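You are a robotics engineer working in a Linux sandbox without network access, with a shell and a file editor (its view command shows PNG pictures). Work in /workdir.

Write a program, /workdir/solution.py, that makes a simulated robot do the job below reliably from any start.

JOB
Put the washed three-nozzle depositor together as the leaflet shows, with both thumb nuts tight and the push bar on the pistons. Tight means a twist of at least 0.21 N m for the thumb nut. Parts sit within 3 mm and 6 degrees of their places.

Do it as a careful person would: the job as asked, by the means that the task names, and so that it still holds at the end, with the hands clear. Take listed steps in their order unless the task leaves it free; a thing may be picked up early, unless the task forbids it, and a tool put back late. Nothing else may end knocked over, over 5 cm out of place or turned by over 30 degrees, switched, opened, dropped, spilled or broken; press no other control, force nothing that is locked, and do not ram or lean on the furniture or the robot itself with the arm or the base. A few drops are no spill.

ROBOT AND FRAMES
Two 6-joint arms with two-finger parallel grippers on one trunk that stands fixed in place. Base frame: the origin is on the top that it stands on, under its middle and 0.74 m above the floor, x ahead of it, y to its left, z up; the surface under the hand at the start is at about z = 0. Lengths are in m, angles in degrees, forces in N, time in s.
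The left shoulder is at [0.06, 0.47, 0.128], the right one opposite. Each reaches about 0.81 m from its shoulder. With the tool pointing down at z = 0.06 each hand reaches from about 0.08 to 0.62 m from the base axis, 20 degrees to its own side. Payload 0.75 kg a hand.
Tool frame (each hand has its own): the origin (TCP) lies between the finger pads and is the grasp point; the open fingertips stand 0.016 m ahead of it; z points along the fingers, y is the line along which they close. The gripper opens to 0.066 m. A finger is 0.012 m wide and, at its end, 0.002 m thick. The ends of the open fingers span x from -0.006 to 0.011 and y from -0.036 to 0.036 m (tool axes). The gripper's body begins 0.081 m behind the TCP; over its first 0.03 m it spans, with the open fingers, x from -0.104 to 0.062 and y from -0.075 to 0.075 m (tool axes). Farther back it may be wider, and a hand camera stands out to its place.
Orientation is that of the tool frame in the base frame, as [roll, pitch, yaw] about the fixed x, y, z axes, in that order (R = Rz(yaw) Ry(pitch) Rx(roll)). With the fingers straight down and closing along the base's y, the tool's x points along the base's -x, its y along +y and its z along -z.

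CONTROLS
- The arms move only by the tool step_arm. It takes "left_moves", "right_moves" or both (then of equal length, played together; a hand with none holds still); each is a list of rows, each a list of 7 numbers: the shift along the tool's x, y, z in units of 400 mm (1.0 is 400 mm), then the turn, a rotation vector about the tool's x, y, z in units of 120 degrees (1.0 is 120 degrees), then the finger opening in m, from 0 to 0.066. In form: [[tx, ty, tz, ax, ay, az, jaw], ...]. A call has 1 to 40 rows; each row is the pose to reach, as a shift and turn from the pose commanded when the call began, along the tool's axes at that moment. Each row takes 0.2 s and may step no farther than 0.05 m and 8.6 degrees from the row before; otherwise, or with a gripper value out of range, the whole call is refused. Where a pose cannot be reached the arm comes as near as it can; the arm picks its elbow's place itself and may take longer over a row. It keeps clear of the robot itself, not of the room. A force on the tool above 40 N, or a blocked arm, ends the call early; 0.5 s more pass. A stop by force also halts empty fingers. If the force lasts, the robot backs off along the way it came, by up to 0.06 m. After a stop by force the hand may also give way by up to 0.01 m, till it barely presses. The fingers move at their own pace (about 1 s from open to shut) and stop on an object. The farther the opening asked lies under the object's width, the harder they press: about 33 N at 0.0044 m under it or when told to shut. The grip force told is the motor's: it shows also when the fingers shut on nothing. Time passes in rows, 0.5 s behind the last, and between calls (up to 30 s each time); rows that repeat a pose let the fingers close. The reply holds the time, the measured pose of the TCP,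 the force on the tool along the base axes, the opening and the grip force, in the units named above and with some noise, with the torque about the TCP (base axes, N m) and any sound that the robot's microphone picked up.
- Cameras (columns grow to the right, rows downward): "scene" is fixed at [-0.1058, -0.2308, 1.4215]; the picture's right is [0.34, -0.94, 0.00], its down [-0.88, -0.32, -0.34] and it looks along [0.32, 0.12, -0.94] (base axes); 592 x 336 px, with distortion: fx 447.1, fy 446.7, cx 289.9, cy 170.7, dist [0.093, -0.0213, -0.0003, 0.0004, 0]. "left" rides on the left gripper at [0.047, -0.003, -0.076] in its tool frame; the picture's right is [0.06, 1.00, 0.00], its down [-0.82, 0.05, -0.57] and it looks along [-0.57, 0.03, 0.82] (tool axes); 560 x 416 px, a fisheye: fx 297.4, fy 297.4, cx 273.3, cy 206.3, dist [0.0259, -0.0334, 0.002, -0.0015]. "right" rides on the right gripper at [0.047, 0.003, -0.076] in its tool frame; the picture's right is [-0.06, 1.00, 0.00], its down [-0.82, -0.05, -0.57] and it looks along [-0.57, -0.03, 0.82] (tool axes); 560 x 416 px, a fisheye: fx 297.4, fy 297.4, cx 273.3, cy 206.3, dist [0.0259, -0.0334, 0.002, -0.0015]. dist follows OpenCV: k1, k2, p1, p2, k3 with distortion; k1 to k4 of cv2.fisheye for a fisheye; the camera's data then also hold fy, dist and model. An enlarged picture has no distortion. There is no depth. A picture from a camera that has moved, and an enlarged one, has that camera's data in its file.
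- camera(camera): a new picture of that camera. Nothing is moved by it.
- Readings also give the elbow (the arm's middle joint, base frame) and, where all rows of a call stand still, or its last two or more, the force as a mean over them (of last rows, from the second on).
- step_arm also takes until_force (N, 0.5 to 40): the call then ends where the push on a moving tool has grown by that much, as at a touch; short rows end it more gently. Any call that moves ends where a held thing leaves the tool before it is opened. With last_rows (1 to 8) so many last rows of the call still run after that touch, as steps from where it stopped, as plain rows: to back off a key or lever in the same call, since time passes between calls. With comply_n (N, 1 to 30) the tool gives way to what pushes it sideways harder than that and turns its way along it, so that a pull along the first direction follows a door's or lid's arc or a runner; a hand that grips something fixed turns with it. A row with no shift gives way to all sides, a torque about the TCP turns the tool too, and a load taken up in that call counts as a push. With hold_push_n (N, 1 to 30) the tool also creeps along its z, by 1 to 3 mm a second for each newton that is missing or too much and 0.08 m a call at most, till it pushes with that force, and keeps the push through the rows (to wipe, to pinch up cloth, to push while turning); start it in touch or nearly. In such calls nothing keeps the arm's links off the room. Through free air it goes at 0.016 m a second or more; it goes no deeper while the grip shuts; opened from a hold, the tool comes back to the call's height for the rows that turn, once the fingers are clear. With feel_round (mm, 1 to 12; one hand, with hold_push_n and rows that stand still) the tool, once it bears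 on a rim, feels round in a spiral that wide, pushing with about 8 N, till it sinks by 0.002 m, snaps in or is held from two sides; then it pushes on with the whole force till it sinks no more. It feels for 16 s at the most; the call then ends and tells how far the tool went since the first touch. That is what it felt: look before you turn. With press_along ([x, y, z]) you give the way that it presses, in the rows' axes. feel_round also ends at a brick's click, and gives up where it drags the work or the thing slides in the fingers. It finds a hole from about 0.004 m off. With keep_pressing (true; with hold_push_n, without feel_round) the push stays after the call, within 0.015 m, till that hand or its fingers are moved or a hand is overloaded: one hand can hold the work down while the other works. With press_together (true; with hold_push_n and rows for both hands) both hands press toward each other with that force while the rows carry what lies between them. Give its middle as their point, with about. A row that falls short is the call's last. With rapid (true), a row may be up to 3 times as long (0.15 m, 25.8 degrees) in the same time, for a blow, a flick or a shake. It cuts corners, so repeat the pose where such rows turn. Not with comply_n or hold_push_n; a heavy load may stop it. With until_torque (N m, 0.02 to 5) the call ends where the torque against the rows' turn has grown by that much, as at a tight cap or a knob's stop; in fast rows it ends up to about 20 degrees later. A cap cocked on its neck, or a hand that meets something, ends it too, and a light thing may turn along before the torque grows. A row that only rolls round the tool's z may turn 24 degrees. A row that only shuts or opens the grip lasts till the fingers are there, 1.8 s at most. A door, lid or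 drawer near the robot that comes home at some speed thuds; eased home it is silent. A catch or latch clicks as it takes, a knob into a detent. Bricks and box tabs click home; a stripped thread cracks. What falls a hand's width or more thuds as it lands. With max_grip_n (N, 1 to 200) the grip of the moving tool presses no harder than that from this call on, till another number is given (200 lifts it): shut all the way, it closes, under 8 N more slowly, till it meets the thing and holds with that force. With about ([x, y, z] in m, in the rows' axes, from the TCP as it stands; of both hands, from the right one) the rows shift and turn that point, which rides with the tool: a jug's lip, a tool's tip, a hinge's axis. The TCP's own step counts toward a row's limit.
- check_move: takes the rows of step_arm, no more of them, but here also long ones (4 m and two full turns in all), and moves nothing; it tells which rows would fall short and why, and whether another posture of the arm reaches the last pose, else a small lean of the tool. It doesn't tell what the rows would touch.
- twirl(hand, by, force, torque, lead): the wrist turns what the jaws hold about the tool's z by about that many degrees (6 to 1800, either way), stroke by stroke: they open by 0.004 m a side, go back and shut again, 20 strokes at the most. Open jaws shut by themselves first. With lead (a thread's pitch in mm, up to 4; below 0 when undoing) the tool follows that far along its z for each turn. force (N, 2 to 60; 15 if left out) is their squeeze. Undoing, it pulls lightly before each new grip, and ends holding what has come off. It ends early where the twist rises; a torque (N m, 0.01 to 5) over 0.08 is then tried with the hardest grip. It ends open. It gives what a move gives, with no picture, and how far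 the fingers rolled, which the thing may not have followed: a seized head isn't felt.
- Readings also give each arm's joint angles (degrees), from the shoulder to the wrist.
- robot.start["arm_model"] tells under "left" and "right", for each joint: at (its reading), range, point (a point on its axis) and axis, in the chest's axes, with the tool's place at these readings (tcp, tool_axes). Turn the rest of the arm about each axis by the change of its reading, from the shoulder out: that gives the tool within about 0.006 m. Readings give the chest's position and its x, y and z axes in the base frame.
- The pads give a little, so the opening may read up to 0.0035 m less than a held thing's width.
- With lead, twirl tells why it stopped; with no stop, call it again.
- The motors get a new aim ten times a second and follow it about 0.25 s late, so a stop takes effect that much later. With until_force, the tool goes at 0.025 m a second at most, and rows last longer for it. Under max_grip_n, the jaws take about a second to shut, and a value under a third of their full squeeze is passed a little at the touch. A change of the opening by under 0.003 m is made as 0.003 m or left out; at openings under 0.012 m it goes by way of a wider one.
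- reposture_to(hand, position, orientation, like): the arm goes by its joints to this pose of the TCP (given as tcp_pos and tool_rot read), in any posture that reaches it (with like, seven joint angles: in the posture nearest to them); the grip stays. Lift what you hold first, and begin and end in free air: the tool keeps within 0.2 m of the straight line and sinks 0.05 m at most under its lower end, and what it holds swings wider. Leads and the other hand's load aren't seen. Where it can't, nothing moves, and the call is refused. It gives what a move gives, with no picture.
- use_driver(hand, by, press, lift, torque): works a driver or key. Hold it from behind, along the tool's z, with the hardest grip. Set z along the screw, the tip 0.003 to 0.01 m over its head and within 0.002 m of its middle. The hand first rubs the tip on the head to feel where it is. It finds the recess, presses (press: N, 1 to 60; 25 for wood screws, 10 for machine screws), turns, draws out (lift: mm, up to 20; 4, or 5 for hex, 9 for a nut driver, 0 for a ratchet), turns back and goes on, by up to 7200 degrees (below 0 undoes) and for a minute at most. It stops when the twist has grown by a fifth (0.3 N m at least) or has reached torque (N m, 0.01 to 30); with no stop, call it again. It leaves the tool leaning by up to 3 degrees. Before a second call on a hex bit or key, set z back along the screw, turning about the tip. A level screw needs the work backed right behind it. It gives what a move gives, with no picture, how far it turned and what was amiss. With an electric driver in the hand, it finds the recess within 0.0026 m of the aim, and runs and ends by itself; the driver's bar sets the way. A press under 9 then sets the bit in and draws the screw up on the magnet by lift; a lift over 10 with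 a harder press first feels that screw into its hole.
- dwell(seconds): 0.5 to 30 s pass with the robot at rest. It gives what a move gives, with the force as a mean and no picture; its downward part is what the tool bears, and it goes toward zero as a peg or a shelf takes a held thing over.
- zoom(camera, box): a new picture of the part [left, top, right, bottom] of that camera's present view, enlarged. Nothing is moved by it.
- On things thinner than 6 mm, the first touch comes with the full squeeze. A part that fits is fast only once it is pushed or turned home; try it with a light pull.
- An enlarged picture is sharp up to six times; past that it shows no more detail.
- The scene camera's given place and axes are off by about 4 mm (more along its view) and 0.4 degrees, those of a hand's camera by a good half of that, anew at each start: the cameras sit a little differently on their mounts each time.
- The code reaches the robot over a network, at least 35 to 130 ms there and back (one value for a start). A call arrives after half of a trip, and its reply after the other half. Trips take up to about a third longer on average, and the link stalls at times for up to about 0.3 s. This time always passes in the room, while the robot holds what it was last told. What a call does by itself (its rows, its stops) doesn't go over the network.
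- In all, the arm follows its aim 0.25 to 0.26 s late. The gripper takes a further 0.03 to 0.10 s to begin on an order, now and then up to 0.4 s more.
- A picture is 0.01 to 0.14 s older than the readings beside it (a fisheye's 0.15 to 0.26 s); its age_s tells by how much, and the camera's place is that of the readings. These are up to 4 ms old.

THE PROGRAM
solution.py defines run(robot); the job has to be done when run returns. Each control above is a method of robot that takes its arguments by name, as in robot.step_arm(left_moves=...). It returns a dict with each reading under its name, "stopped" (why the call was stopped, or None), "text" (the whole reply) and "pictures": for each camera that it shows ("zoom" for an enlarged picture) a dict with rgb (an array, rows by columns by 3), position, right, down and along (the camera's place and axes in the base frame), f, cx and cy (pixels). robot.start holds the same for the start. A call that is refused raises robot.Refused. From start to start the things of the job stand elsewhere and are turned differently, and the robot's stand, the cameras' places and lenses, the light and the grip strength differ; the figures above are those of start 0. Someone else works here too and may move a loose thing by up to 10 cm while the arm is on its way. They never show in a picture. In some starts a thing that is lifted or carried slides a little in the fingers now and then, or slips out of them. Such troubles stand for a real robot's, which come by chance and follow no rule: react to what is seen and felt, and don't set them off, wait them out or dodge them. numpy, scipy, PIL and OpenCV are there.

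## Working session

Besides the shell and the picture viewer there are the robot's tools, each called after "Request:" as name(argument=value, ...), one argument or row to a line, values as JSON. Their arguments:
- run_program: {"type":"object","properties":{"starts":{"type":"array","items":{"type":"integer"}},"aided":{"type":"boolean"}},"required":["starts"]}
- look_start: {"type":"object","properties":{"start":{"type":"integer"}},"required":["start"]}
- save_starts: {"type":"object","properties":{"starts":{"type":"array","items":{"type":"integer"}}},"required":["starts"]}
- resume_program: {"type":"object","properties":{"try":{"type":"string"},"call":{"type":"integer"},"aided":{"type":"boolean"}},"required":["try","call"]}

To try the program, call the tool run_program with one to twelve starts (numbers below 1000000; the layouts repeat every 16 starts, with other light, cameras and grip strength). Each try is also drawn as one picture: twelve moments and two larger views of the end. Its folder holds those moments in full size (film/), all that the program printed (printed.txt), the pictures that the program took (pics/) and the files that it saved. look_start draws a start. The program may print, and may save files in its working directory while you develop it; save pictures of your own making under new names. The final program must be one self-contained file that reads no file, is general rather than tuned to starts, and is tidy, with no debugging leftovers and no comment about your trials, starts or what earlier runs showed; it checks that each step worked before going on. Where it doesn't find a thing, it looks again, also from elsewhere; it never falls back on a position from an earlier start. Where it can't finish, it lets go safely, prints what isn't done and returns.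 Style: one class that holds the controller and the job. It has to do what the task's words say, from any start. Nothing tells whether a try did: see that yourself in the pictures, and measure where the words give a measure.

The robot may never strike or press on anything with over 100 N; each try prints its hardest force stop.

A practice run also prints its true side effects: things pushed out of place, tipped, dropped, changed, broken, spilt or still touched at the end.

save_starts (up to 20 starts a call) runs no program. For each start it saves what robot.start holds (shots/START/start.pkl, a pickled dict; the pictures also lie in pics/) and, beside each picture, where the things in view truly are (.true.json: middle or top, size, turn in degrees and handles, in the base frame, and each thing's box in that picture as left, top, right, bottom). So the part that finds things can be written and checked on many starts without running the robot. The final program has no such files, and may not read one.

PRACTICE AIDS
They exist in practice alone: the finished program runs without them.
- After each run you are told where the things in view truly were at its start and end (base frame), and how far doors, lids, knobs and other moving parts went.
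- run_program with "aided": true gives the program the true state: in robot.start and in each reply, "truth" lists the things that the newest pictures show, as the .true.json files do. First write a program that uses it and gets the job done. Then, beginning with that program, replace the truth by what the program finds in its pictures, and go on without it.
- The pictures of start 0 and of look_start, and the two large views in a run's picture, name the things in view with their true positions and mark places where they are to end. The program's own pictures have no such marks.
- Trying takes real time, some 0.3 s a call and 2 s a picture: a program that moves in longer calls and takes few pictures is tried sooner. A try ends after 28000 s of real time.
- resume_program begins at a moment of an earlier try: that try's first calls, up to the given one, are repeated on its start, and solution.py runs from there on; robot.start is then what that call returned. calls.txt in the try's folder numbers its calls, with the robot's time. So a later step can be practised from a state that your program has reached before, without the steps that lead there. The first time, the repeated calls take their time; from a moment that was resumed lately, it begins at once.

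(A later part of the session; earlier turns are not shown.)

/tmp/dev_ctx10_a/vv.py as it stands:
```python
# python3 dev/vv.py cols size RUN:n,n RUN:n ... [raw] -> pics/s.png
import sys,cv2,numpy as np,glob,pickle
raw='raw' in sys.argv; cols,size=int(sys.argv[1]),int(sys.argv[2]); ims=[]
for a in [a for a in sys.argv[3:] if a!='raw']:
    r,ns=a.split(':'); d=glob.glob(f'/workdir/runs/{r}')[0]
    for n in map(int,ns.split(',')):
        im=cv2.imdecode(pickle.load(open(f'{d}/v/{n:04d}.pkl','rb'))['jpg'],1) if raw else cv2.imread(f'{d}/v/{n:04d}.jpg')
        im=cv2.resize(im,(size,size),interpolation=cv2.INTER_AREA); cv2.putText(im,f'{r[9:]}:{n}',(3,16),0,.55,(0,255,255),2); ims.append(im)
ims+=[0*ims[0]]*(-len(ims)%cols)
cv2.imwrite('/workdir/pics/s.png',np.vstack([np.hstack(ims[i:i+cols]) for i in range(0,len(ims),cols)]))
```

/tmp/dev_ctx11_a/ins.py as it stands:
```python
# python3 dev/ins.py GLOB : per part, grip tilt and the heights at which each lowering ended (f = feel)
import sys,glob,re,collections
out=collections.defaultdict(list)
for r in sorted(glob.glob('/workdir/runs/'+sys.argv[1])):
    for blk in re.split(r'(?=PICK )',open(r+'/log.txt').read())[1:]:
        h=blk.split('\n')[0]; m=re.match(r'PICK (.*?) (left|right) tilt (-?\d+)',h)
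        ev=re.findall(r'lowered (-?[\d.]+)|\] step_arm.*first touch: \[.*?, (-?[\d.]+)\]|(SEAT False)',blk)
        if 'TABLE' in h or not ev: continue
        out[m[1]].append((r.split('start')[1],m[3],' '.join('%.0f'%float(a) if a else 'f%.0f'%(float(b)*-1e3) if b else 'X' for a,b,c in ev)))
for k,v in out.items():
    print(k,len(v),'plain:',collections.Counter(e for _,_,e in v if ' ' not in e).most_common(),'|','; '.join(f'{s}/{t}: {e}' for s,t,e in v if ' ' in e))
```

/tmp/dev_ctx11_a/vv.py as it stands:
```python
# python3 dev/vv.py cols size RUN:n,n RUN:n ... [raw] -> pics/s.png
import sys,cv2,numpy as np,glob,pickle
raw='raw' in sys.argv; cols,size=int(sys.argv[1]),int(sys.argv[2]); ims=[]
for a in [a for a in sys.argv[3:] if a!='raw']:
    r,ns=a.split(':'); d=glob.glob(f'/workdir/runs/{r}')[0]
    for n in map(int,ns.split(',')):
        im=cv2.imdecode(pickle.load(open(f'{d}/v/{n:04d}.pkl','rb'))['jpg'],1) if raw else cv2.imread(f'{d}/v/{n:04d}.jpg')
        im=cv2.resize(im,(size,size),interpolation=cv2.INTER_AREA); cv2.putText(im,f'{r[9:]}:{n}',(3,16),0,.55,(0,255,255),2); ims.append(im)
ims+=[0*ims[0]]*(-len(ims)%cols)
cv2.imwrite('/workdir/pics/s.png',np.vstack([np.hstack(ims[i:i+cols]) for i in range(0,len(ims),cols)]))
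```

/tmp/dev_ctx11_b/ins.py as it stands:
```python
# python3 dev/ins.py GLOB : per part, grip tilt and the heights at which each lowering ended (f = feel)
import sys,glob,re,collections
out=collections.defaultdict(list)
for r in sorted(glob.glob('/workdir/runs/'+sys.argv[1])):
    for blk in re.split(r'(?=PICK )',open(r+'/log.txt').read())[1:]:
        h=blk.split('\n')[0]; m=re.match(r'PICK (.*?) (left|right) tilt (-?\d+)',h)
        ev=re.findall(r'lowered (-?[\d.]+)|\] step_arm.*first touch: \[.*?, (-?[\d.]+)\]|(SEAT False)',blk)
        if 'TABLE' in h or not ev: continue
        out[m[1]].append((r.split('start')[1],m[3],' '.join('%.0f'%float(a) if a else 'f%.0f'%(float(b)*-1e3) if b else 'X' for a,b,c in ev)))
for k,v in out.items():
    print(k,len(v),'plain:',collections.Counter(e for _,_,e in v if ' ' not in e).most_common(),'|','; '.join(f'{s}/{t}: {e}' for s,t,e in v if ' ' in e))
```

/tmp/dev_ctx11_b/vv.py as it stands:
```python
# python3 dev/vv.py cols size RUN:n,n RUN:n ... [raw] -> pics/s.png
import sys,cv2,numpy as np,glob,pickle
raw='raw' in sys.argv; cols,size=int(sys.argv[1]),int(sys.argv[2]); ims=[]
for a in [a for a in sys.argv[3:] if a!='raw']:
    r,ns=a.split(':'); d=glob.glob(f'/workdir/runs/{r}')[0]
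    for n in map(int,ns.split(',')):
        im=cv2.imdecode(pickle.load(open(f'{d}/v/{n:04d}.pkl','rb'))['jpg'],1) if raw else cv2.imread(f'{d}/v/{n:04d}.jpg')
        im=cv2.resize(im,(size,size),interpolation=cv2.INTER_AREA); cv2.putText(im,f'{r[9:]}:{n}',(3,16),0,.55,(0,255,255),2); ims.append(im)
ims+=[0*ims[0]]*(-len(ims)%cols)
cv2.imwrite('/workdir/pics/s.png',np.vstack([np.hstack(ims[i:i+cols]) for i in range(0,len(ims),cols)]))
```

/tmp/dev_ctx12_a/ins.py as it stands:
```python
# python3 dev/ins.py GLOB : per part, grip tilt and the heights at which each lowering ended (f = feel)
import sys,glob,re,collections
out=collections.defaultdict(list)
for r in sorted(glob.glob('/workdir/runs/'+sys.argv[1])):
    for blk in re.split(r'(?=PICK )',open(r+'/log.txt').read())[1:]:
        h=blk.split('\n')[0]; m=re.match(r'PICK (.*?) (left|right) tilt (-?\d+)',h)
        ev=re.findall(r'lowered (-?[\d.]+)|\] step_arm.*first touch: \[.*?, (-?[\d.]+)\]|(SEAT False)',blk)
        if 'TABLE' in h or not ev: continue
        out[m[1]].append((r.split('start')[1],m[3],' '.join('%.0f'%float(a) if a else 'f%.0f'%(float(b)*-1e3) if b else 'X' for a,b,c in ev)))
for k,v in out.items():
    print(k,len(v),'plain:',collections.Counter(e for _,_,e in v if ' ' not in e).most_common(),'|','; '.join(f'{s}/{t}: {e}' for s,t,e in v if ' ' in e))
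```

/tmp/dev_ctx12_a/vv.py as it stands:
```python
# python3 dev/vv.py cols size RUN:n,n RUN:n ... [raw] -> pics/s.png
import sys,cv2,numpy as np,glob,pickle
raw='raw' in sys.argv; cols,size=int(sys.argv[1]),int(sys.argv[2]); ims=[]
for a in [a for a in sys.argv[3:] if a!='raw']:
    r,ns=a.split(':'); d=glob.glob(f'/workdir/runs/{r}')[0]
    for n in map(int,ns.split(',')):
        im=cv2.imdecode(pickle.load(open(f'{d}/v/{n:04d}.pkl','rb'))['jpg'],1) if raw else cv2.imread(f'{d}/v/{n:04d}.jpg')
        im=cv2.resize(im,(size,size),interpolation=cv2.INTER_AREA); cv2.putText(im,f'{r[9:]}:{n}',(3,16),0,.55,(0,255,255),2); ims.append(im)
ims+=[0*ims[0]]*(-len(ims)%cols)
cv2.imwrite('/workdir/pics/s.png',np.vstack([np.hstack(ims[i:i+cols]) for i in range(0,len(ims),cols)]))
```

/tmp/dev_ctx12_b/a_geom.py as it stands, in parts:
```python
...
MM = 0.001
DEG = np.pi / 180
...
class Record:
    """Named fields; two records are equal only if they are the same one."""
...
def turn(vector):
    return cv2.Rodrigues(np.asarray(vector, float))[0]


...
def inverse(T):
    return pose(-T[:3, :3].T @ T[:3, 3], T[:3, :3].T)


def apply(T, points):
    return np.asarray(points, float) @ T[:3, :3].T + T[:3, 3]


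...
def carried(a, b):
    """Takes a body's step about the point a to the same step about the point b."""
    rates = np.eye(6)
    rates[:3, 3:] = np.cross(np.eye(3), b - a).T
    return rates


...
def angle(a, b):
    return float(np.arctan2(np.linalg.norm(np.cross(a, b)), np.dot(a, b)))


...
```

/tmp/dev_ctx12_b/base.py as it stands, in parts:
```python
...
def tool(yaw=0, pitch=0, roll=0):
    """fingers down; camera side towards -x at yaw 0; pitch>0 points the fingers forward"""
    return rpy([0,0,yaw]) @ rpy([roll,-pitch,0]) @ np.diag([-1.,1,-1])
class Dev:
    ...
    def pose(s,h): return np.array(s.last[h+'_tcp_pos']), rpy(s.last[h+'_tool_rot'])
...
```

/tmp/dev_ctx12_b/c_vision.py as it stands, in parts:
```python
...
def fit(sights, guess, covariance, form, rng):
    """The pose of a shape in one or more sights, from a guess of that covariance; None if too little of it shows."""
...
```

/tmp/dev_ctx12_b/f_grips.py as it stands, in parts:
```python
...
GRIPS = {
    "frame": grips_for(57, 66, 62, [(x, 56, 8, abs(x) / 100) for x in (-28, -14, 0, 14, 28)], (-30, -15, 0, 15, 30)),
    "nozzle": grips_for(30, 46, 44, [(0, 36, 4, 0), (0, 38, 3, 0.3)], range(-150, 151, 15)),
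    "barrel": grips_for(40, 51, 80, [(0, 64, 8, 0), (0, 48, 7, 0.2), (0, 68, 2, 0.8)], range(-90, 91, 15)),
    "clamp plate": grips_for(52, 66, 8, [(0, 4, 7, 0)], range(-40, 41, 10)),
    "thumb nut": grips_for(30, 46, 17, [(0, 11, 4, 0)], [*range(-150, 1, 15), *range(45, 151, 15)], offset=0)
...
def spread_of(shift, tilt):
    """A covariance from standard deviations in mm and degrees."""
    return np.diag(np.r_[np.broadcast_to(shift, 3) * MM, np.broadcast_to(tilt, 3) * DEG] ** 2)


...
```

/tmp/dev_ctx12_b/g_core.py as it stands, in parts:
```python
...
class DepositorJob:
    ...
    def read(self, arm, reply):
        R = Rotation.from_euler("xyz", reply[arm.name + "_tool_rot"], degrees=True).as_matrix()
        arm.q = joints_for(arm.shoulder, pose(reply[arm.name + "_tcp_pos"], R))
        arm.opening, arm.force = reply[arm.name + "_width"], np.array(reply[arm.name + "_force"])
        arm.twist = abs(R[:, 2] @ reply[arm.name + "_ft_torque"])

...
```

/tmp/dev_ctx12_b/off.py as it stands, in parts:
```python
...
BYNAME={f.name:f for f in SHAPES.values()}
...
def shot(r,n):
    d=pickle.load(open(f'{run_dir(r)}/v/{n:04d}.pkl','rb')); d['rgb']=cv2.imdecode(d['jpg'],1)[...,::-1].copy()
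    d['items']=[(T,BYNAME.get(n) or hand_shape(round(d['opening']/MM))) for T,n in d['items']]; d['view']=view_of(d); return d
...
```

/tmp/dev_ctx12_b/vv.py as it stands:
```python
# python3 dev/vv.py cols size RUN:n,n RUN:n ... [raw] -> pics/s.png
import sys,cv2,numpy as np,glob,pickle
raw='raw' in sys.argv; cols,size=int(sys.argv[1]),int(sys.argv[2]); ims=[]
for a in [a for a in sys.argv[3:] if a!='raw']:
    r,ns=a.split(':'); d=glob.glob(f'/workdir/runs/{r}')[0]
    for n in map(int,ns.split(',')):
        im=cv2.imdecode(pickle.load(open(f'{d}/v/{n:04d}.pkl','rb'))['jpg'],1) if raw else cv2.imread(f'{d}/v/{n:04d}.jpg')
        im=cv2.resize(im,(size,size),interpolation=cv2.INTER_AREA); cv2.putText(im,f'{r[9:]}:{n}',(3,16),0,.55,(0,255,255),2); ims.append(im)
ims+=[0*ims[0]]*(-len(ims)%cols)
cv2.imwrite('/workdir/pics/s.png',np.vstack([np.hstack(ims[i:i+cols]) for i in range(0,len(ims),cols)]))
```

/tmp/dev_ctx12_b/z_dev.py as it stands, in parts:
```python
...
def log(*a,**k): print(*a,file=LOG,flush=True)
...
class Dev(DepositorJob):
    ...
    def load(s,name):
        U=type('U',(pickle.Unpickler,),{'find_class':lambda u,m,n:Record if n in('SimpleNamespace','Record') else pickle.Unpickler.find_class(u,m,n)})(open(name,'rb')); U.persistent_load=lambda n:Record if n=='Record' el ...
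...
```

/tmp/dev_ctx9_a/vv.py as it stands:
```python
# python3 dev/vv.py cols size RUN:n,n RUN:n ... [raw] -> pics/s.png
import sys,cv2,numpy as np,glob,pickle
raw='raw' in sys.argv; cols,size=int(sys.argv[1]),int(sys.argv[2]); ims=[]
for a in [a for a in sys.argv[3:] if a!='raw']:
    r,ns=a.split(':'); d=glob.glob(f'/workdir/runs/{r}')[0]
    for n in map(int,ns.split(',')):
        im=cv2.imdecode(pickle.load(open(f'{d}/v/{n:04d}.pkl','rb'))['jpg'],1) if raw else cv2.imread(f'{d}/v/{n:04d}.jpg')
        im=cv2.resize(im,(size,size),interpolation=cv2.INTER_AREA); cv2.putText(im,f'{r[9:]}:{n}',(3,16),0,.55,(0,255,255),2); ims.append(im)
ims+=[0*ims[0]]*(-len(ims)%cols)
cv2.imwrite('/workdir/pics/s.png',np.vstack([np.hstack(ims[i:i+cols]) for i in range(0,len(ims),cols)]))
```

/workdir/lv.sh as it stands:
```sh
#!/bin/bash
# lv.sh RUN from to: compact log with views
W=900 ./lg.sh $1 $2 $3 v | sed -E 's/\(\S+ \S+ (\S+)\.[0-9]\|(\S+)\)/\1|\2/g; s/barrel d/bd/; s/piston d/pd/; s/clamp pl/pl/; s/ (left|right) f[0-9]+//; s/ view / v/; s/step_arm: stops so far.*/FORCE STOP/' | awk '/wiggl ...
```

View /workdir/pics/s.png

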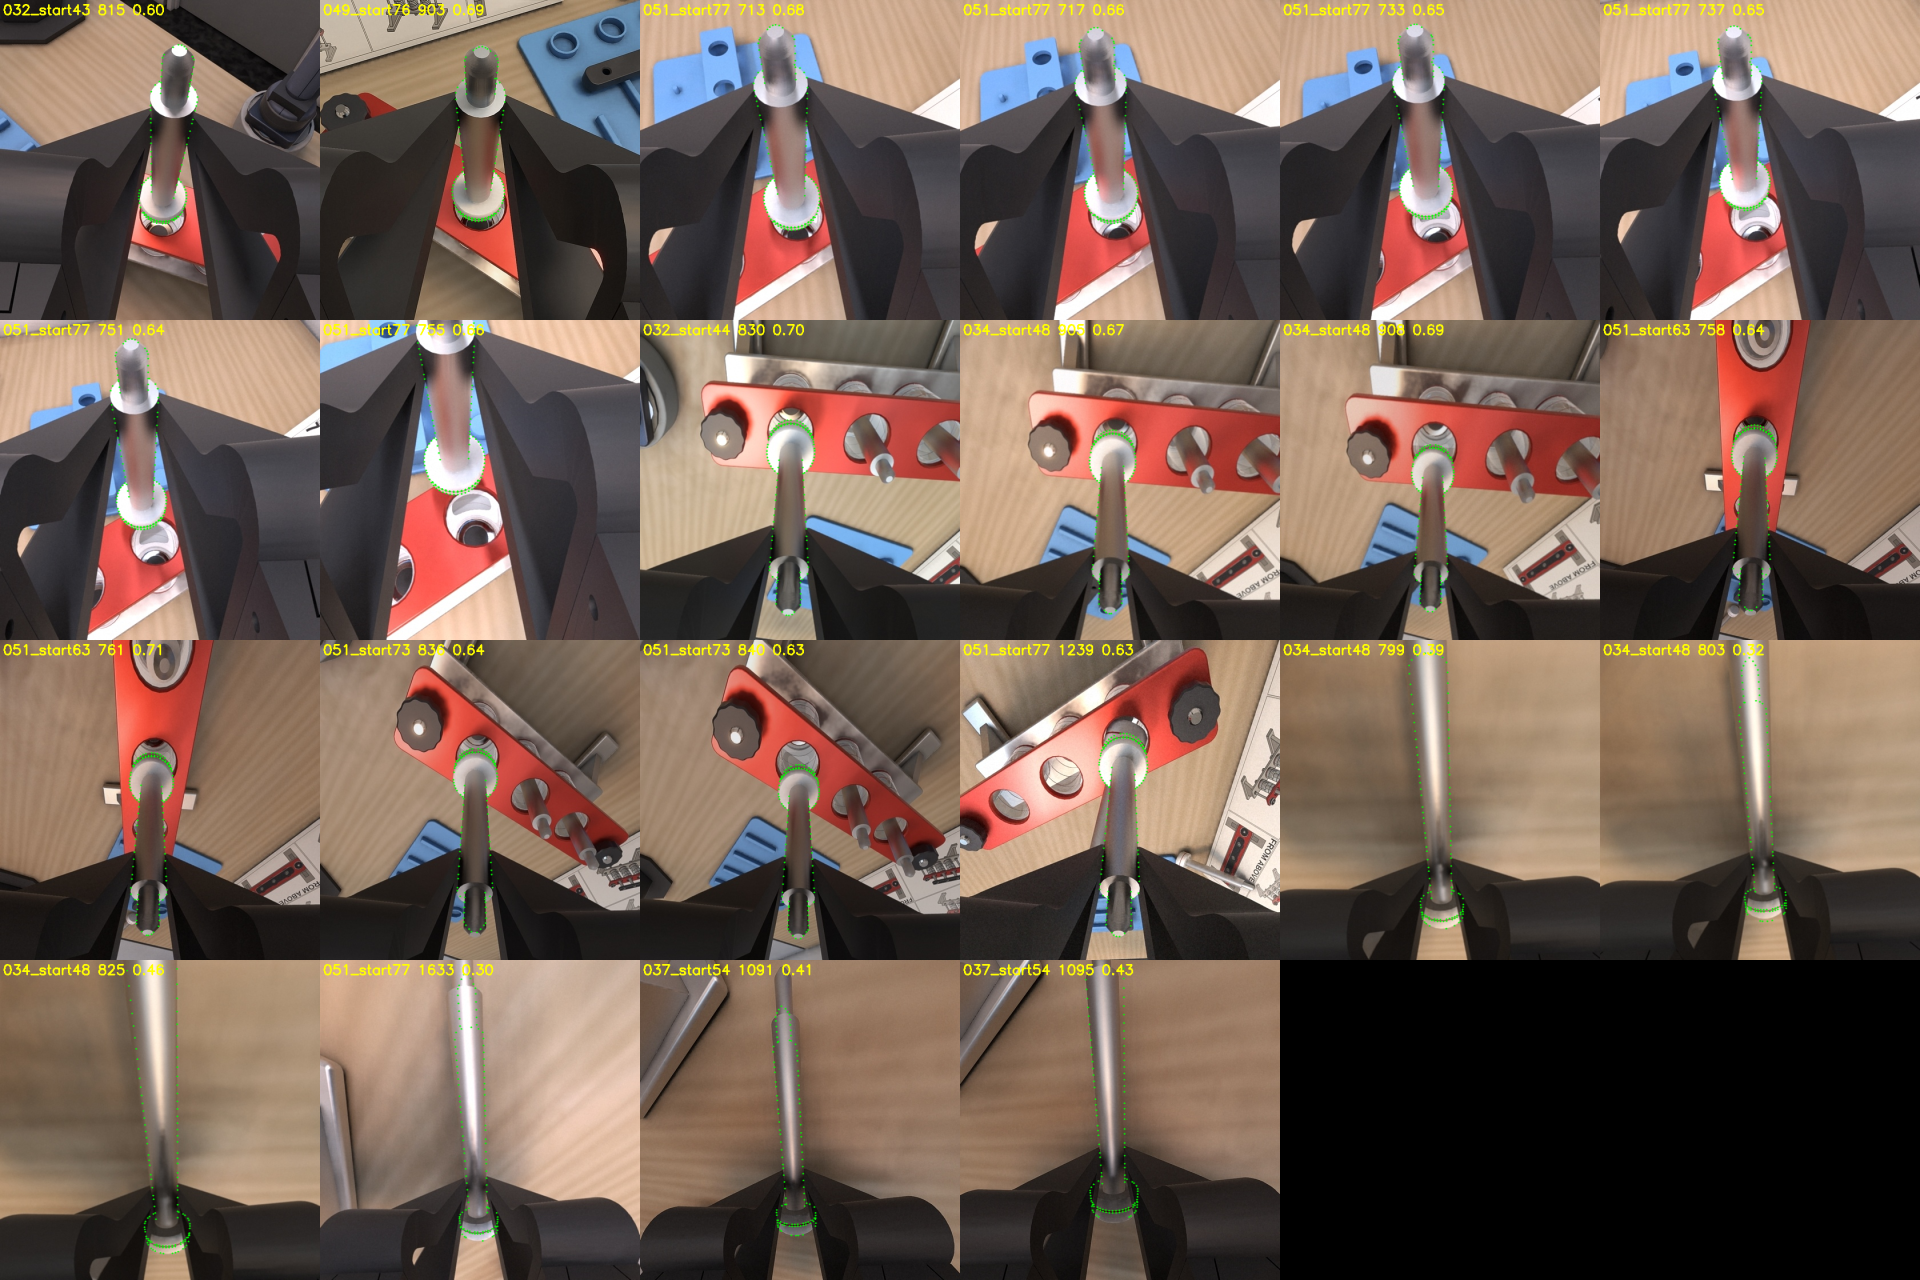

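```bash
cd /workdir; cat > /tmp/t2.py <<'EOF'
exec(open('/workdir/dev/off.py').read())
rows=pickle.load(open('/tmp/held.pkl','rb'))
rng=np.random.default_rng(0); import collections
for name in ['piston','nozzle','barrel','clamp plate','thumb nut','push bar']:
  form=BYNAME[name]; cases=[]
  for k in rows:
    if k[0]==name:
        med=np.median([r[0] for r in rows[k]]); cases+=[(r[0]-med,k,r) for r in rows[k] if name!='piston' or r[0]>=.5]
  cases.sort(); out=[]
  for _,k,r in cases[:30]:
    d=shot(r[1],r[2]); tool=d['tool']
    idx=min([i for i,(T,f) in enumerate(d['items']) if f is form],key=lambda i:np.linalg.norm(apply(d['items'][i][0],Z*k[2]*MM)-tool[:3,3]))
    T=d['items'][idx][0]; others=[x for i,x in enumerate(d['items']) if i!=idx]
    sights=[Record(view=d['view'],camera=d['cam'],bodies=[(A,f.solids) for A,f in others])]
    g=[g for g in GRIPS[name] if round(g.tilt/DEG)==k[1] and round(apply(g.tool,g.pinch)[2]*1e3)==k[2]]
    if not g: continue
    g=g[0]; res=[]
    for piv in range(-24,25,6):
      for sl in (-6,0,6):
        H=pose(g.pinch,turn(Y*piv*DEG))@pose(-g.pinch)@inverse(g.tool)@pose(Z*sl*MM)
        to=carried(g.pinch,H[:3,3]); C=to@spread_of((3,0.7,3),(1,3,1))@to.T; K=np.kron(np.eye(2),tool[:3,:3])
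        f=fit(sights,tool@H,K@C@K.T,form,rng)
        if f: res.append(f)
    f=max(res,key=lambda f:f.support); f0=fit(sights,T,spread_of(.2,.2),form,rng)
    if f.support>f0.support+.05: out.append('%s:%s:%d t%d %.2f>%.2f d%.1f a%.1f'%(r[1][:3],r[1][9:],r[2],k[1],f0.support,f.support,np.linalg.norm((f.pose-T)[:3,3])*1e3,angle(f.pose[:3,2],T[:3,2])/DEG))
  print(name,len(cases),len(out),out[:12])
EOF
python3 /tmp/t2.py
```

```text
piston 567 12 ['051:77:1283 t-15 0.51>0.65 d4.8 a1.9', '049:76:1092 t90 0.56>0.70 d6.6 a2.1', '051:77:1268 t-15 0.51>0.64 d4.3 a1.3', '051:77:1274 t-15 0.52>0.64 d4.4 a1.4', '051:77:1254 t-15 0.52>0.64 d4.6 a1.2', '031:41:791 t60 0.52>0.60 d1.4 a0.6', '051:77:1258 t-15 0.54>0.63 d3.8 a1.1', '049:64:933 t45 0.63>0.75 d4.1 a1.9', '049:64:948 t45 0.63>0.72 d2.7 a1.3', '051:77:1287 t-15 0.55>0.65 d4.2 a1.6', '049:64:878 t45 0.65>0.73 d1.5 a0.8', '051:76:755 t15 0.54>0.67 d9.3 a0.7']
nozzle 348 0 []
barrel 324 2 ['047:63:218 t30 0.69>0.81 d10.4 a7.8', '049:73:214 t15 0.64>0.72 d1.9 a1.4']
clamp plate 106 0 []
thumb nut 360 3 ['049:71:407 t-15 0.48>0.54 d1.9 a8.9', '032:43:414 t0 0.49>0.54 d0.7 a5.0', '044:50:83 t0 0.52>0.58 d0.9 a1.7']
push bar 93 0 []
```

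```bash
cd /workdir; W=230 ./lv.sh 051_start77 1500 1640 | grep -v '^ v[0-9]* $' | head -40; cat dev/ins.py | head -30
```

```text
 v1500 bd:0.71(0.4,0.0) frame:0.61(0.1,0.0) pl:0.72(0.4,0.0) piston:0.71(0.7,0.4)
 v1506 bd:0.72(0.4,0.0) frame:0.64(0.3,0.0) pl:0.71(0.2,0.1) piston:0.68(1.1,0.6)
83|10 82|21 79|21 74|27 74|25 [1513 t2376] lowered 74.4 elbow 63
w2.9 w2.5 w3.6 64|21 63|16 62|20 61|24 55|26 51|23 41|25 38|25 [1525] step_arm: stopped in row 2 (left hand): the held thing left the tool
[1525 t2396] SETBACK Setback('the piston slipped in the hand')
[1525 t2396] saved sb1525.pkl
 [1527] step_arm: stopped in row 1 (left hand): the held thing left the tool
 [1529] FORCE STOP
[1529 t2403] SURVEY [359.59 104.06 69.88]
 [1530] FORCE STOP
[1531 t2406] SETBACK in recover Setback('the left arm was stopped on its way: stopped in row 4 (left hand): the force on the tool passed its limit at 40 N (the readings are from after the stop)')
[1532 t2408] SURVEY [359.59 104.06 69.88]
 [1533] FORCE STOP
 [1534] FORCE STOP
[1534 t2411] SETBACK in recover Setback('the left arm was stopped on its way: stopped in row 4 (left hand): the force on the tool passed its limit at 40 N (the readings are from after the stop)')
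[1535 t2414] SURVEY [359.59 104.06 69.88]
 [1536] FORCE STOP
[1537 t2417] SETBACK in recover Setback('the left arm was stopped on its way: stopped in row 4 (left hand): the force on the tool passed its limit at 40 N (the readings are from after the stop)')
[1538 t2419] SURVEY [359.59 104.06 69.88]
[1539 t2426] LACK 0.00 13 None
 found piston [383 -15 11] tilt 95 sup 0.68 fill 0.49 | off 3 tilt 95
 v1548 bd:0.76(0.8,0.1) pd:0.84(0.5,0.1) frame:0.57(2.1,0.2) leaflet:0.73(2.3,0.2) barrel d:0.69(0.2,0.0) piston d:0.83(0.1,0.0) frame:0.58(0.3,0.0) hand:0.96(0.0,0.0)
[1549 t2446] surveyed; missing []
 v1552 bd:0.73(1.2,0.1) frame:0.57(1.7,0.3) pl:0.66(1.6,0.5) piston:0.14(0.0,0.0)
 v1556 pd:0.75(2.5,0.2) frame:0.49(1.4,0.2) pl:0.85(1.2,0.3) piston:0.07(0.0,0.0)
 v1559 pd:0.76(0.7,0.1) frame:0.59(0.4,0.2) pl:0.75(0.5,0.2) piston:0.18(0.0,0.0)
[1563 t2479] SEAT False piston est [388.72 94.33 167.42] tilt 0.3 yaw 18.8 T[0.473, 0.034, 0.011] tilt 95 yaw 125.0
[1563 t2479] SETBACK Setback("the pdoesn't show in its place")
 v1563 bd:0.66(3.8,0.5) frame:0.53(1.4,0.1) pl:0.72(0.4,0.1) piston:0.10(0.0,0.0)
[1563 t2479] saved sb1563.pkl
[1564 t2482] SURVEY [388.54 95.07 76.42]
 found piston [473 33 11] tilt 96 sup 0.69 fill 0.51 | off 1 tilt 95
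 v1574 bd:0.77(0.5,0.1) pd:0.73(1.5,0.0) frame:0.65(0.7,0.2) leaflet:0.95(4.0,0.5) barrel d:0.77(0.5,0.1) piston d:0.70(1.0,0.1) frame:0.64(0.3,0.1) hand:0.98(0.0,0.0)
[1575 t2509] surveyed; missing []
[1575 t2509] PICK piston right tilt 60 z 104 cost 1.67 from [ 454.83 -131.51 10.32] 45 to [389.08 94.66 76.42] 
 v1579 pd:0.62(0.7,0.0) piston:0.63(1.9,4.8)
[1583 t2525] picked True 0.0126
 v1588 bd:0.66(1.0,0.1) frame:0.65(0.5,0.1) pl:0.68(1.0,0.3)
 v1591 bd:0.72(1.6,0.3) frame:0.94(0.1,0.1) pl:0.60(0.3,0.2) piston:0.69(2.1,1.7)
 v1595 bd:0.75(0.5,0.1) frame:0.77(0.5,0.1) pl:0.59(0.3,0.1) piston:0.69(0.1,0.0)
# python3 dev/ins.py GLOB : per part, grip tilt and the heights at which each lowering ended (w = wiggle and how far it sank, b = injected bias)
import sys,glob,re,collections
out=collections.defaultdict(list)
for r in sorted(glob.glob('/workdir/runs/'+sys.argv[1])):
    for blk in re.split(r'(?=PICK )',open(r+'/log.txt').read())[1:]:
        h=blk.split('\n')[0]; m=re.match(r'PICK (.*?) (left|right) tilt (-?\d+)',h)
        ev=re.findall(r'(lowered|wiggled|bias) (-?[\d.]+)|(SEAT False|SETBACK)',blk)
        if 'TABLE' in h or not ev: continue
        out[m[1]].append((r.split('start')[1],m[3],' '.join(k[0].strip('l')+'%d'%round(float(a)) if k else 'X' if 'SEAT' in c else 'SB' for k,a,c in ev)))
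for k,v in out.items():
    plain=lambda e:re.fullmatch(r'(b\d )?\S+',e)
    print(k,len(v),'plain:',dict(collections.Counter(e.split()[-1] for _,_,e in v if plain(e)).most_common()),'|','; '.join(f'{s}/{t}: {e}' for s,t,e in v if not plain(e)))
```

```bash
cd /workdir; cat dev/e_find.py; cat dev/sub.py
```

```text
# ---------------------------------------------------------------- searching several views for a shape

WOOD, BLUISH, SCARLET, PINK, BLACK, DUSKY, GREY, GLINT = 1 << np.arange(8, dtype=np.uint8)
CELL = 3
PLAIN = BLACK | DUSKY | GREY | PINK

# For each shape: how many there are, its colours, the tilts that it rests at, the heights in mm that it stands at
# on the table, on a drainer and on the frame, and the least share of its edges and of its colours that must show.
Kind = collections.namedtuple("Kind", "count colours tilts levels support fill")
KINDS = {LEFT_DRAINER: Kind(1, BLUISH, (0,), (0, 0, 0), 0.3, 0.45),
         RIGHT_DRAINER: Kind(1, BLUISH, (0,), (0, 0, 0), 0.3, 0.45),
         LEAFLET: Kind(1, PLAIN | SCARLET, (0,), (0, 0, 0), 0.27, 0.45),
         FRAME: Kind(1, DUSKY | GREY, (0,), (0, 0, 0), 0.27, 0.45),
         PLATE: Kind(1, SCARLET, (0,), (0, 20, 142), 0.35, 0.45),
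         BAR: Kind(1, BLACK | DUSKY, (0,), (0, 20, 190), 0.35, 0.45),
         BARREL: Kind(3, PLAIN | SCARLET, (0, 90), (0, BOARD_TOP, DECK), 0.31, 0.3),
         PISTON: Kind(3, PLAIN, (0, 95.5), (0, BOARD_TOP, 76), 0.3, 0.45),
         NOZZLE: Kind(3, PLAIN | GLINT, (0, 0, 72, 180), (0, 18, 32), 0.42, 0.3),
         NUT: Kind(2, BLACK | DUSKY, (0, 0, 38, 90, 180), (0, BOARD_TOP, 157.5), 0.38, 0.5)}
DRAINERS = LEFT_DRAINER, RIGHT_DRAINER
FURNITURE = DRAINERS + (LEAFLET, FRAME)
PARTS = PLATE, BAR, BARREL, NOZZLE, NUT, PISTON


def colours_of(view):
    """A colour class for each cell of a view, judged against the wood of the table, which is the warmest plain thing.

    Chrome takes the colour of what it mirrors, so a cell with fine light and dark patches also counts as glinting.
    """
    r, g, b = np.log(view.rgb[CELL // 2::CELL, CELL // 2::CELL] + 6).transpose(2, 0, 1)
    warmth, redness = r - b, r + b - 2 * g
    plain = (redness < np.median(redness) + 0.15) & (g > np.median(g) - 0.4)
    wood = plain & (warmth > np.percentile(warmth[plain], 90) - 0.15)
    warmth, redness, light = (layer - np.median(layer[wood]) for layer in (warmth, redness, g))
    blue = np.median(np.r_[warmth[warmth < -0.7], -0.95])
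    tests = {BLUISH: (warmth < blue + 0.15) & (light > -1.3), SCARLET: redness > 0.55, BLACK: light < np.where(warmth > -0.1, -1.3, -0.7),
             WOOD: warmth > -0.14, DUSKY: light < -0.25, PINK: redness > 0.13}
    closed, opened = (cv2.morphologyEx(view.rgb[..., 1] + 6, kind, np.ones((9, 9), np.uint8)) for kind in (cv2.MORPH_CLOSE, cv2.MORPH_OPEN))
    patchy = cv2.morphologyEx(np.log(closed / opened), cv2.MORPH_OPEN, np.ones((5, 5), np.uint8))[CELL // 2::CELL, CELL // 2::CELL]
    return np.select(list(tests.values()), list(tests), GREY).astype(np.uint8) | GLINT * (patchy > 0.04 + 2 * np.median(patchy))


def grown(mask, cells=1):
    return cv2.dilate(mask.astype(np.uint8), np.ones((2 * cells + 1,) * 2, np.uint8)) > 0


def sight_of(view, camera, surroundings):
    """A view with its camera's pose, the colours that each cell may show as it is, and where a thing could hide."""
    colours = colours_of(view)
    ways = rays(view, camera, np.indices(colours.shape)[::-1].transpose(1, 2, 0) * CELL + CELL // 2)
    floor = camera[:3, 3] + ways * camera[2, 3] / np.maximum(-ways[..., 2:], 0.05)
    beyond = ((floor[..., :2] < WORK_LOW) | (floor[..., :2] > WORK_HIGH)).any(axis=-1)
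    beyond = grown(beyond | blocked(camera[:3, 3], floor.reshape(-1, 3), surroundings).reshape(colours.shape), 3)
    return Record(view=view, camera=camera, bodies=list(surroundings), colours=colours, ways=ways, floor=floor,
                  explained=np.where(beyond, np.uint8(255), WOOD), screened=beyond)


def explain(sight, T, form):
    """Note in a sight that a thing stands at T."""
    def covered(solids):
        return blocked(sight.camera[:3, 3], sight.floor.reshape(-1, 3), [(T, solids)]).reshape(sight.colours.shape)

    sight.bodies.append((T, form.solids))
    inside = covered(form.solids)
    sight.explained[grown(covered(form.solids[1:]), 2) | grown(inside, 2) & grown(~inside)] |= GLINT
    if form in DRAINERS:
        sight.explained[grown(inside)] |= BLUISH
        sight.explained[grown(inside) & grown(~inside)] |= GREY | DUSKY
        sight.screened |= covered([part for part in form.solids if part.corners[:, 2].max() > 0.02])
    else:
        sight.explained[grown(covered([solid(part.corners / MM) for part in form.solids]))] |= ~(GLINT * (form is FRAME))
        sight.screened |= inside


def evidence_in(sight, form):
    """For each cell: 1 where a colour of the shape is unexplained, -1 where the background shows, else 0."""
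    palette = KINDS[form].colours
    fresh = sight.colours & palette & ~sight.explained > 0
    bare = (sight.colours & (WOOD | BLUISH) & ~palette > 0) & ~sight.screened
    return np.pad(fresh.astype(np.float32) - (bare & ~fresh), 1)


def isolated(evidence):
    """Evidence for a small thing, which counts the less the more there is round it."""
    return np.where(evidence > 0, 1 - cv2.GaussianBlur(evidence.clip(0), (0, 0), 6), 0.6 * evidence)


@functools.lru_cache
def skin_of(form):
    """Points spread evenly over a shape's surface, and their normals, each as long as its share of the area."""
    points, normals = [], []
    hulls = [ConvexHull(part.corners) for part in form.solids]
    share = sum(hull.area for hull in hulls) / (800 if form in FURNITURE else 240)
    for part, hull in zip(form.solids, hulls):
        a, b, c = hull.points[hull.simplices].transpose(1, 0, 2)
        k = np.searchsorted(np.cumsum(np.linalg.norm(np.cross(b - a, c - a), axis=1) / 2), np.arange(share / 2, hull.area, share))
        s, t = (np.arange(len(k))[:, None] * (0.7549, 0.5698) % 1).T[..., None]
        at = a[k] + np.sqrt(s) * ((b - a)[k] + t * (c - b)[k])
        solid_there = (np.linalg.norm(at[:, None, :2] - part.holes[:, :2], axis=2) > part.holes[:, 2]).all(axis=1)
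        points.append(at[solid_there])
        normals.append(hull.equations[k[solid_there], :3] * share)
    return np.vstack(points).astype(np.float32), np.vstack(normals).astype(np.float32)


def coverage(sight, evidence, form, T):
    """For poses T: the sum of the evidence within the shape's outline, in pixels."""
    (points, normals), view, total = skin_of(form), sight.view, np.zeros(len(T))
    local = (inverse(sight.camera) @ T).astype(np.float32)
    reach = np.linalg.norm(points, axis=1).max() * 1.6
    near = (np.abs(local[:, :2, 3] + local[:, 2:3, 3] * (view.centre - view.size / 2) / view.f)
            < local[:, 2:3, 3] * view.size / 2 / view.f + reach).all(axis=1)
    local = local[near]
    x, y, z = (local[:, :3, :3].reshape(-1, 3) @ points.T + local[:, :3, 3].reshape(-1, 1)).reshape(-1, 3, len(points)).transpose(1, 0, 2)
    scale = np.float32(view.f) / np.maximum(z, 0.03)
    u, v = (np.clip(slope * scale / CELL + np.float32((centre + 0.5) / CELL + 1), 0, len(evidence) - 1).astype(np.int32)
            for slope, centre in zip((x, y), view.centre))
    facing = np.einsum("nij,ni->nj", local[:, :3, :3], local[:, :3, 3]) @ normals.T + (points * normals).sum(axis=1)
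    shown = evidence.ravel().take(v * len(evidence) + u)
    if form is PISTON:  # An upright rod mirrors what it stands on.
        shown[(shown < 0) & (T[near, 2:3, 2] > 0.999) & (np.abs(points[:, 2] - 0.065) < 0.047)] = 0
    total[near] = (shown * np.abs(facing) * scale * scale * scale).sum(axis=1) / view.f / 2
    return total


def lowest(form, R):
    return (R[..., 2, :] @ form.corners.T).min(axis=-1)


def set_down(form, T, free, things):
    """The poses T, but for those that are free, each brought to rest on what stands under it."""
    under, middles = np.zeros(len(T), int), T[:, :3, 3] + T[:, :3, 2] * form.height / 2
    for place, support in things:
        if support in DRAINERS + (FRAME,):
            over = middles * (1, 1, 0) + Z * (DECK - 4 if support is FRAME else 4) * MM
            on_top = (T[:, 2, 3] - lowest(form, -T[:, :3, :3]) > 0.053) | (support is not FRAME)
            under[on_top & (gaps(over, place, support, 0.01) < 0.007)] = 1 + (support is FRAME)
    level = np.where(T[:, 2, 2] > 0.999, np.take(KINDS[form].levels, under), np.take((0, BOARD_TOP, DECK), under)) * MM
    T[~free, 2, 3] = (level - lowest(form, T[:, :3, :3]))[~free]
    return T


def borne(form, T, things):
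    """Whether a shape at T has the table or a thing close enough to rest on."""
    corners = apply(T, form.corners)
    return min([corners[:, 2].min()] + [gaps(corners, *thing, 0.02).min() for thing in things]) < 0.012


def seeds_for(form, sights, evidences, rng, count=6500):
    """Poses that put the shape behind unexplained cells, and which of them are free to tilt, not resting flat."""
    cells = [np.argwhere(evidence[1:-1, 1:-1] > 0) for evidence in evidences]
    ways = np.vstack([sight.ways[tuple(at.T)] for sight, at in zip(sights, cells)])
    eyes = np.repeat([sight.camera[:3, 3] for sight in sights], [len(at) for at in cells], axis=0)
    k = rng.integers(len(ways), size=count)
    tilts, levels = KINDS[form].tilts, KINDS[form].levels
    free = rng.random(count) < 0.5 * (form not in FURNITURE)
    tilt = np.where(free, np.arccos(rng.uniform(-1, 1, count)), rng.choice(tilts, count) * DEG)
    R = about(Z, rng.uniform(0, 2 * np.pi, count)) @ about(Y, tilt) @ about(Z, free * rng.uniform(0, 2 * np.pi, count))
    ledge = rng.choice((0, 48, DECK, 150), count, p=(0.7, 0.07, 0.13, 0.1))
    level = np.where(tilt > 0, ledge + free * rng.exponential(10, count), rng.choice(levels, count)) * MM - lowest(form, R)
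    offset = np.einsum("nij,nj->ni", R, rng.choice(skin_of(form)[0], count))
    hit = eyes[k] + ways[k] * ((level + offset[:, 2] - eyes[k, 2]) / np.minimum(ways[k, 2], -0.05))[:, None]
    return poses(hit - offset, R), free


def distinct(form, T, scores, count, apart):
    """The best few of the poses T, such that some point of the shape lies that far apart in any two."""
    marks = T[:, None, :3, 3] + np.array([Z * 0, Z * form.height] + [X * 0.1] * (not form.round)) @ np.swapaxes(T[:, :3, :3], 1, 2)
    chosen, scores = [], scores.copy()
    while len(chosen) < count and scores.max() > 0:
        chosen.append(scores.argmax())
        scores[np.linalg.norm(marks - marks[chosen[-1]], axis=2).max(axis=1) < apart] = 0
    return chosen


def colour_search(form, sights, things, rng):
    """The few poses in which a shape explains the most of what is unexplained in the sights."""
    evidences = [evidence_in(sight, form) for sight in sights]
    if max(evidence.max() for evidence in evidences) <= 0:
        return []
    weighed = [isolated(evidence) for evidence in evidences] if form in (NOZZLE, NUT, PISTON) else evidences
    middle = Z * form.height / 2
    size = np.linalg.norm(form.corners - middle, axis=1).max()

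    def score(T):
        areas = [sum(coverage(*each, form, T[first:first + 600]) for each in zip(sights, weighed)) for first in range(0, len(T), 600)]
        return np.concatenate(areas) * (T[:, 2, 3] + lowest(form, T[:, :3, :3]) > -3 * MM)

    def best_of_each_stance(count, apart):
        stance = np.where(free, 2, T[:, 2, 2] < 0.999)
        chosen = [k for each in range(3) for k in distinct(form, T, scores * (stance == each), count, apart * size)]
        if form is NOZZLE:  # Its colours tell where it is, but hardly which way it points.
            ways = np.round(1.2 * T[:, :3, 2]) @ (1, 3, 9) + 27 * free
            chosen += [(scores * (ways == way)).argmax() for way in np.unique(ways[scores > 0.5 * scores.max().clip(0)])]
        return sorted(set(chosen))

    T, free = seeds_for(form, sights, evidences, rng)
    scores = score(set_down(form, T, free, things))
    keep = best_of_each_stance(20 if form in FURNITURE else 15, 0.5)
    T, free, scores = T[keep], free[keep], scores[keep]
    for scale in np.geomspace(0.25 * size, 0.02 * size, 12) if keep else ():
        steps = rng.normal(size=(len(T), 30, 6)) * np.where(free[:, None], 1, (1, 1, 0, 0, 0, 1))[:, None] * scale
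        steps *= np.linspace(0, 1.5, 30)[:, None] * np.r_[np.ones(3), np.full(3, 1.5 / size)]
        R = Rotation.from_rotvec(steps[..., 3:].reshape(-1, 3)).as_matrix().reshape(len(T), -1, 3, 3) @ T[:, None, :3, :3]
        tries = poses((T[:, :3, 3] + T[:, :3, :3] @ middle)[:, None] + steps[..., :3] - R @ middle, R).reshape(-1, 4, 4)
        scores = score(set_down(form, tries, np.repeat(free, 30), things)).reshape(len(T), -1)
        T, scores = tries[30 * np.arange(len(T)) + scores.argmax(axis=1)], scores.max(axis=1)
    found = []
    for k in best_of_each_stance(8 if form in DRAINERS else 4 if form.round else 5, 0.5 if form is BARREL else 0.25) if keep else ():
        net, telling, whole = np.array([[coverage(sight, each, form, T[k:k + 1])[0] for each in (evidence, np.abs(evidence), np.pad(1 + 0 * evidence[1:-1, 1:-1], 1))]
                                        for sight, evidence in zip(sights, evidences)]).T
        found.append(Record(form=form, pose=T[k], free=free[k], area=scores[k], fill=net.sum() / (1 + (0.7 * telling + 0.3 * whole).sum()),
                            sights=[sights[i] for i in np.argsort(-net) if net[i] > 0.1 * net.max()]))
    return found


def search(form, sights, things, rng, phantoms=()):
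    """Where a shape may stand, likeliest first: found by its colours, then fitted and judged by its edges.

    Phantoms are poses and shapes that a closer look didn't bear out.
    """
    found = []
    for each in colour_search(form, sights, things, rng):
        if len(each.sights) < 2 or not borne(form, each.pose, things) or form is NUT and each.pose[2, 2] < 0.95 and each.fill < 0.55:
            continue
        slack = spread_of(12, 3) if form in DRAINERS else spread_of(3, 10) if each.free else spread_of((3, 3, 0.5), (0.2, 0.2, 4))
        to_origin = carried(apply(each.pose, Z * form.height / 2), each.pose[:3, 3])
        groups = [[sight] for sight in each.sights[:4]] if form in DRAINERS else [each.sights[:5]]
        own = [sight for sight in groups[0] if sight.view.arm is groups[0][0].view.arm]
        if form in PARTS and 1 < len(own) < len(groups[0]):
            groups.append(own)
        fits = [(fit(group, each.pose, to_origin @ slack @ to_origin.T, form, rng), group) for group in groups]
        needed = KINDS[form].support + 0.5 * max(KINDS[form].fill - each.fill, 0)
        fits = [(result, group) for result, group in fits if result and result.support > needed]
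        if fits:
            each.fit, each.sights = max(fits, key=lambda pair: pair[0].count * (pair[0].support - 0.3))
            each.merit = each.fit.support + 0.2 * each.fill - (0.04 if form.round else 0.12) * each.free
            each.merit -= 0.3 * (form is NOZZLE and each.pose[2, 2] < 0.95)
            each.merit -= 0.25 * sum(other is form and np.abs((each.fit.pose - T)[:3, 2:] / (0.25, 0.008)).max() < 1 for T, other in phantoms)
            if form is LEAFLET:
                each.merit *= each.area ** 2
            if form in DRAINERS:
                each.merit = sum(result.count * (result.support - 0.35) for result, _ in fits) / 500
            found.append(each)
    return sorted(found, key=lambda each: -each.merit)
def sub(p,*pairs):
    p='/workdir/dev/'+p; s=open(p).read()
    for a,b in zip(pairs[::2],pairs[1::2]):
        if isinstance(a,tuple): i=s.index(a[0]); a=s[i:s.index(a[1],i)]
        assert s.count(a)==1,(p,a,s.count(a)); s=s.replace(a,b)
    open(p,'w').write(s)
```

```bash
cd /workdir; python3 dev/vv.py 3 520 051_start77:814,818,822,878,882,885 raw; python3 - <<'EOF'
import glob,re,collections,numpy as np
out=collections.defaultdict(list)
for r in sorted(glob.glob('/workdir/runs/0[345]*')):
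    try: t=open(r+'/log.txt').read()
    except Exception: continue
    if int(r.split('/')[-1][:3])<31: continue
    for blk in re.split(r'(?=PICK )',t)[1:]:
        h=blk.split('\n')[0]; m=re.match(r'PICK (.*?) (left|right) tilt (-?\d+)',h)
        if 'TABLE' in h or 'SEAT True' not in blk: continue
        blk=blk.split('SEAT')[0]
        tr=[(float(a),int(b)) for a,b in re.findall(r' (-?[\d.]+)\|(-?\d+)\)',blk)]
        f=[b for a,b in tr if a>7]
        if f: out[m[1]].append((max(f),r.split('/')[-1]))
for k,v in out.items(): print(k,len(v),np.percentile([a for a,_ in v],[50,90,99]),sorted(v)[-6:])
EOF
```

```text
nozzle 165 [6.   6.   8.08] [(7, '051_start63'), (7, '051_start72'), (7, '051_start73'), (7, '051_start76'), (10, '049_start71'), (15, '050_start66')]
barrel 158 [ 5.  9. 17.] [(16, '051_start76'), (17, '037_start50'), (17, '047_start63'), (17, '049_start71'), (17, '051_start72'), (18, '051_start77')]
clamp plate 52 [ 5. 13. 18.] [(13, '049_start66'), (13, '050_start66'), (14, '031_start45'), (16, '037_start56'), (18, '034_start49'), (18, '051_start63')]
thumb nut 108 [14.5 19.  22. ] [(21, '034_start47'), (21, '050_start66'), (21, '051_start75'), (22, '047_start62'), (22, '051_start72'), (23, '050_start74')]
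push bar 43 [ 7.    8.   14.96] [(8, '047_start69'), (8, '050_start74'), (8, '051_start63'), (8, '051_start73'), (8, '051_start76'), (20, '034_start33')]
piston 127 [11. 14. 19.] [(16, '049_start72'), (17, '051_start63'), (18, '051_start73'), (19, '047_start64'), (19, '049_start72'), (23, '051_start76')]
```

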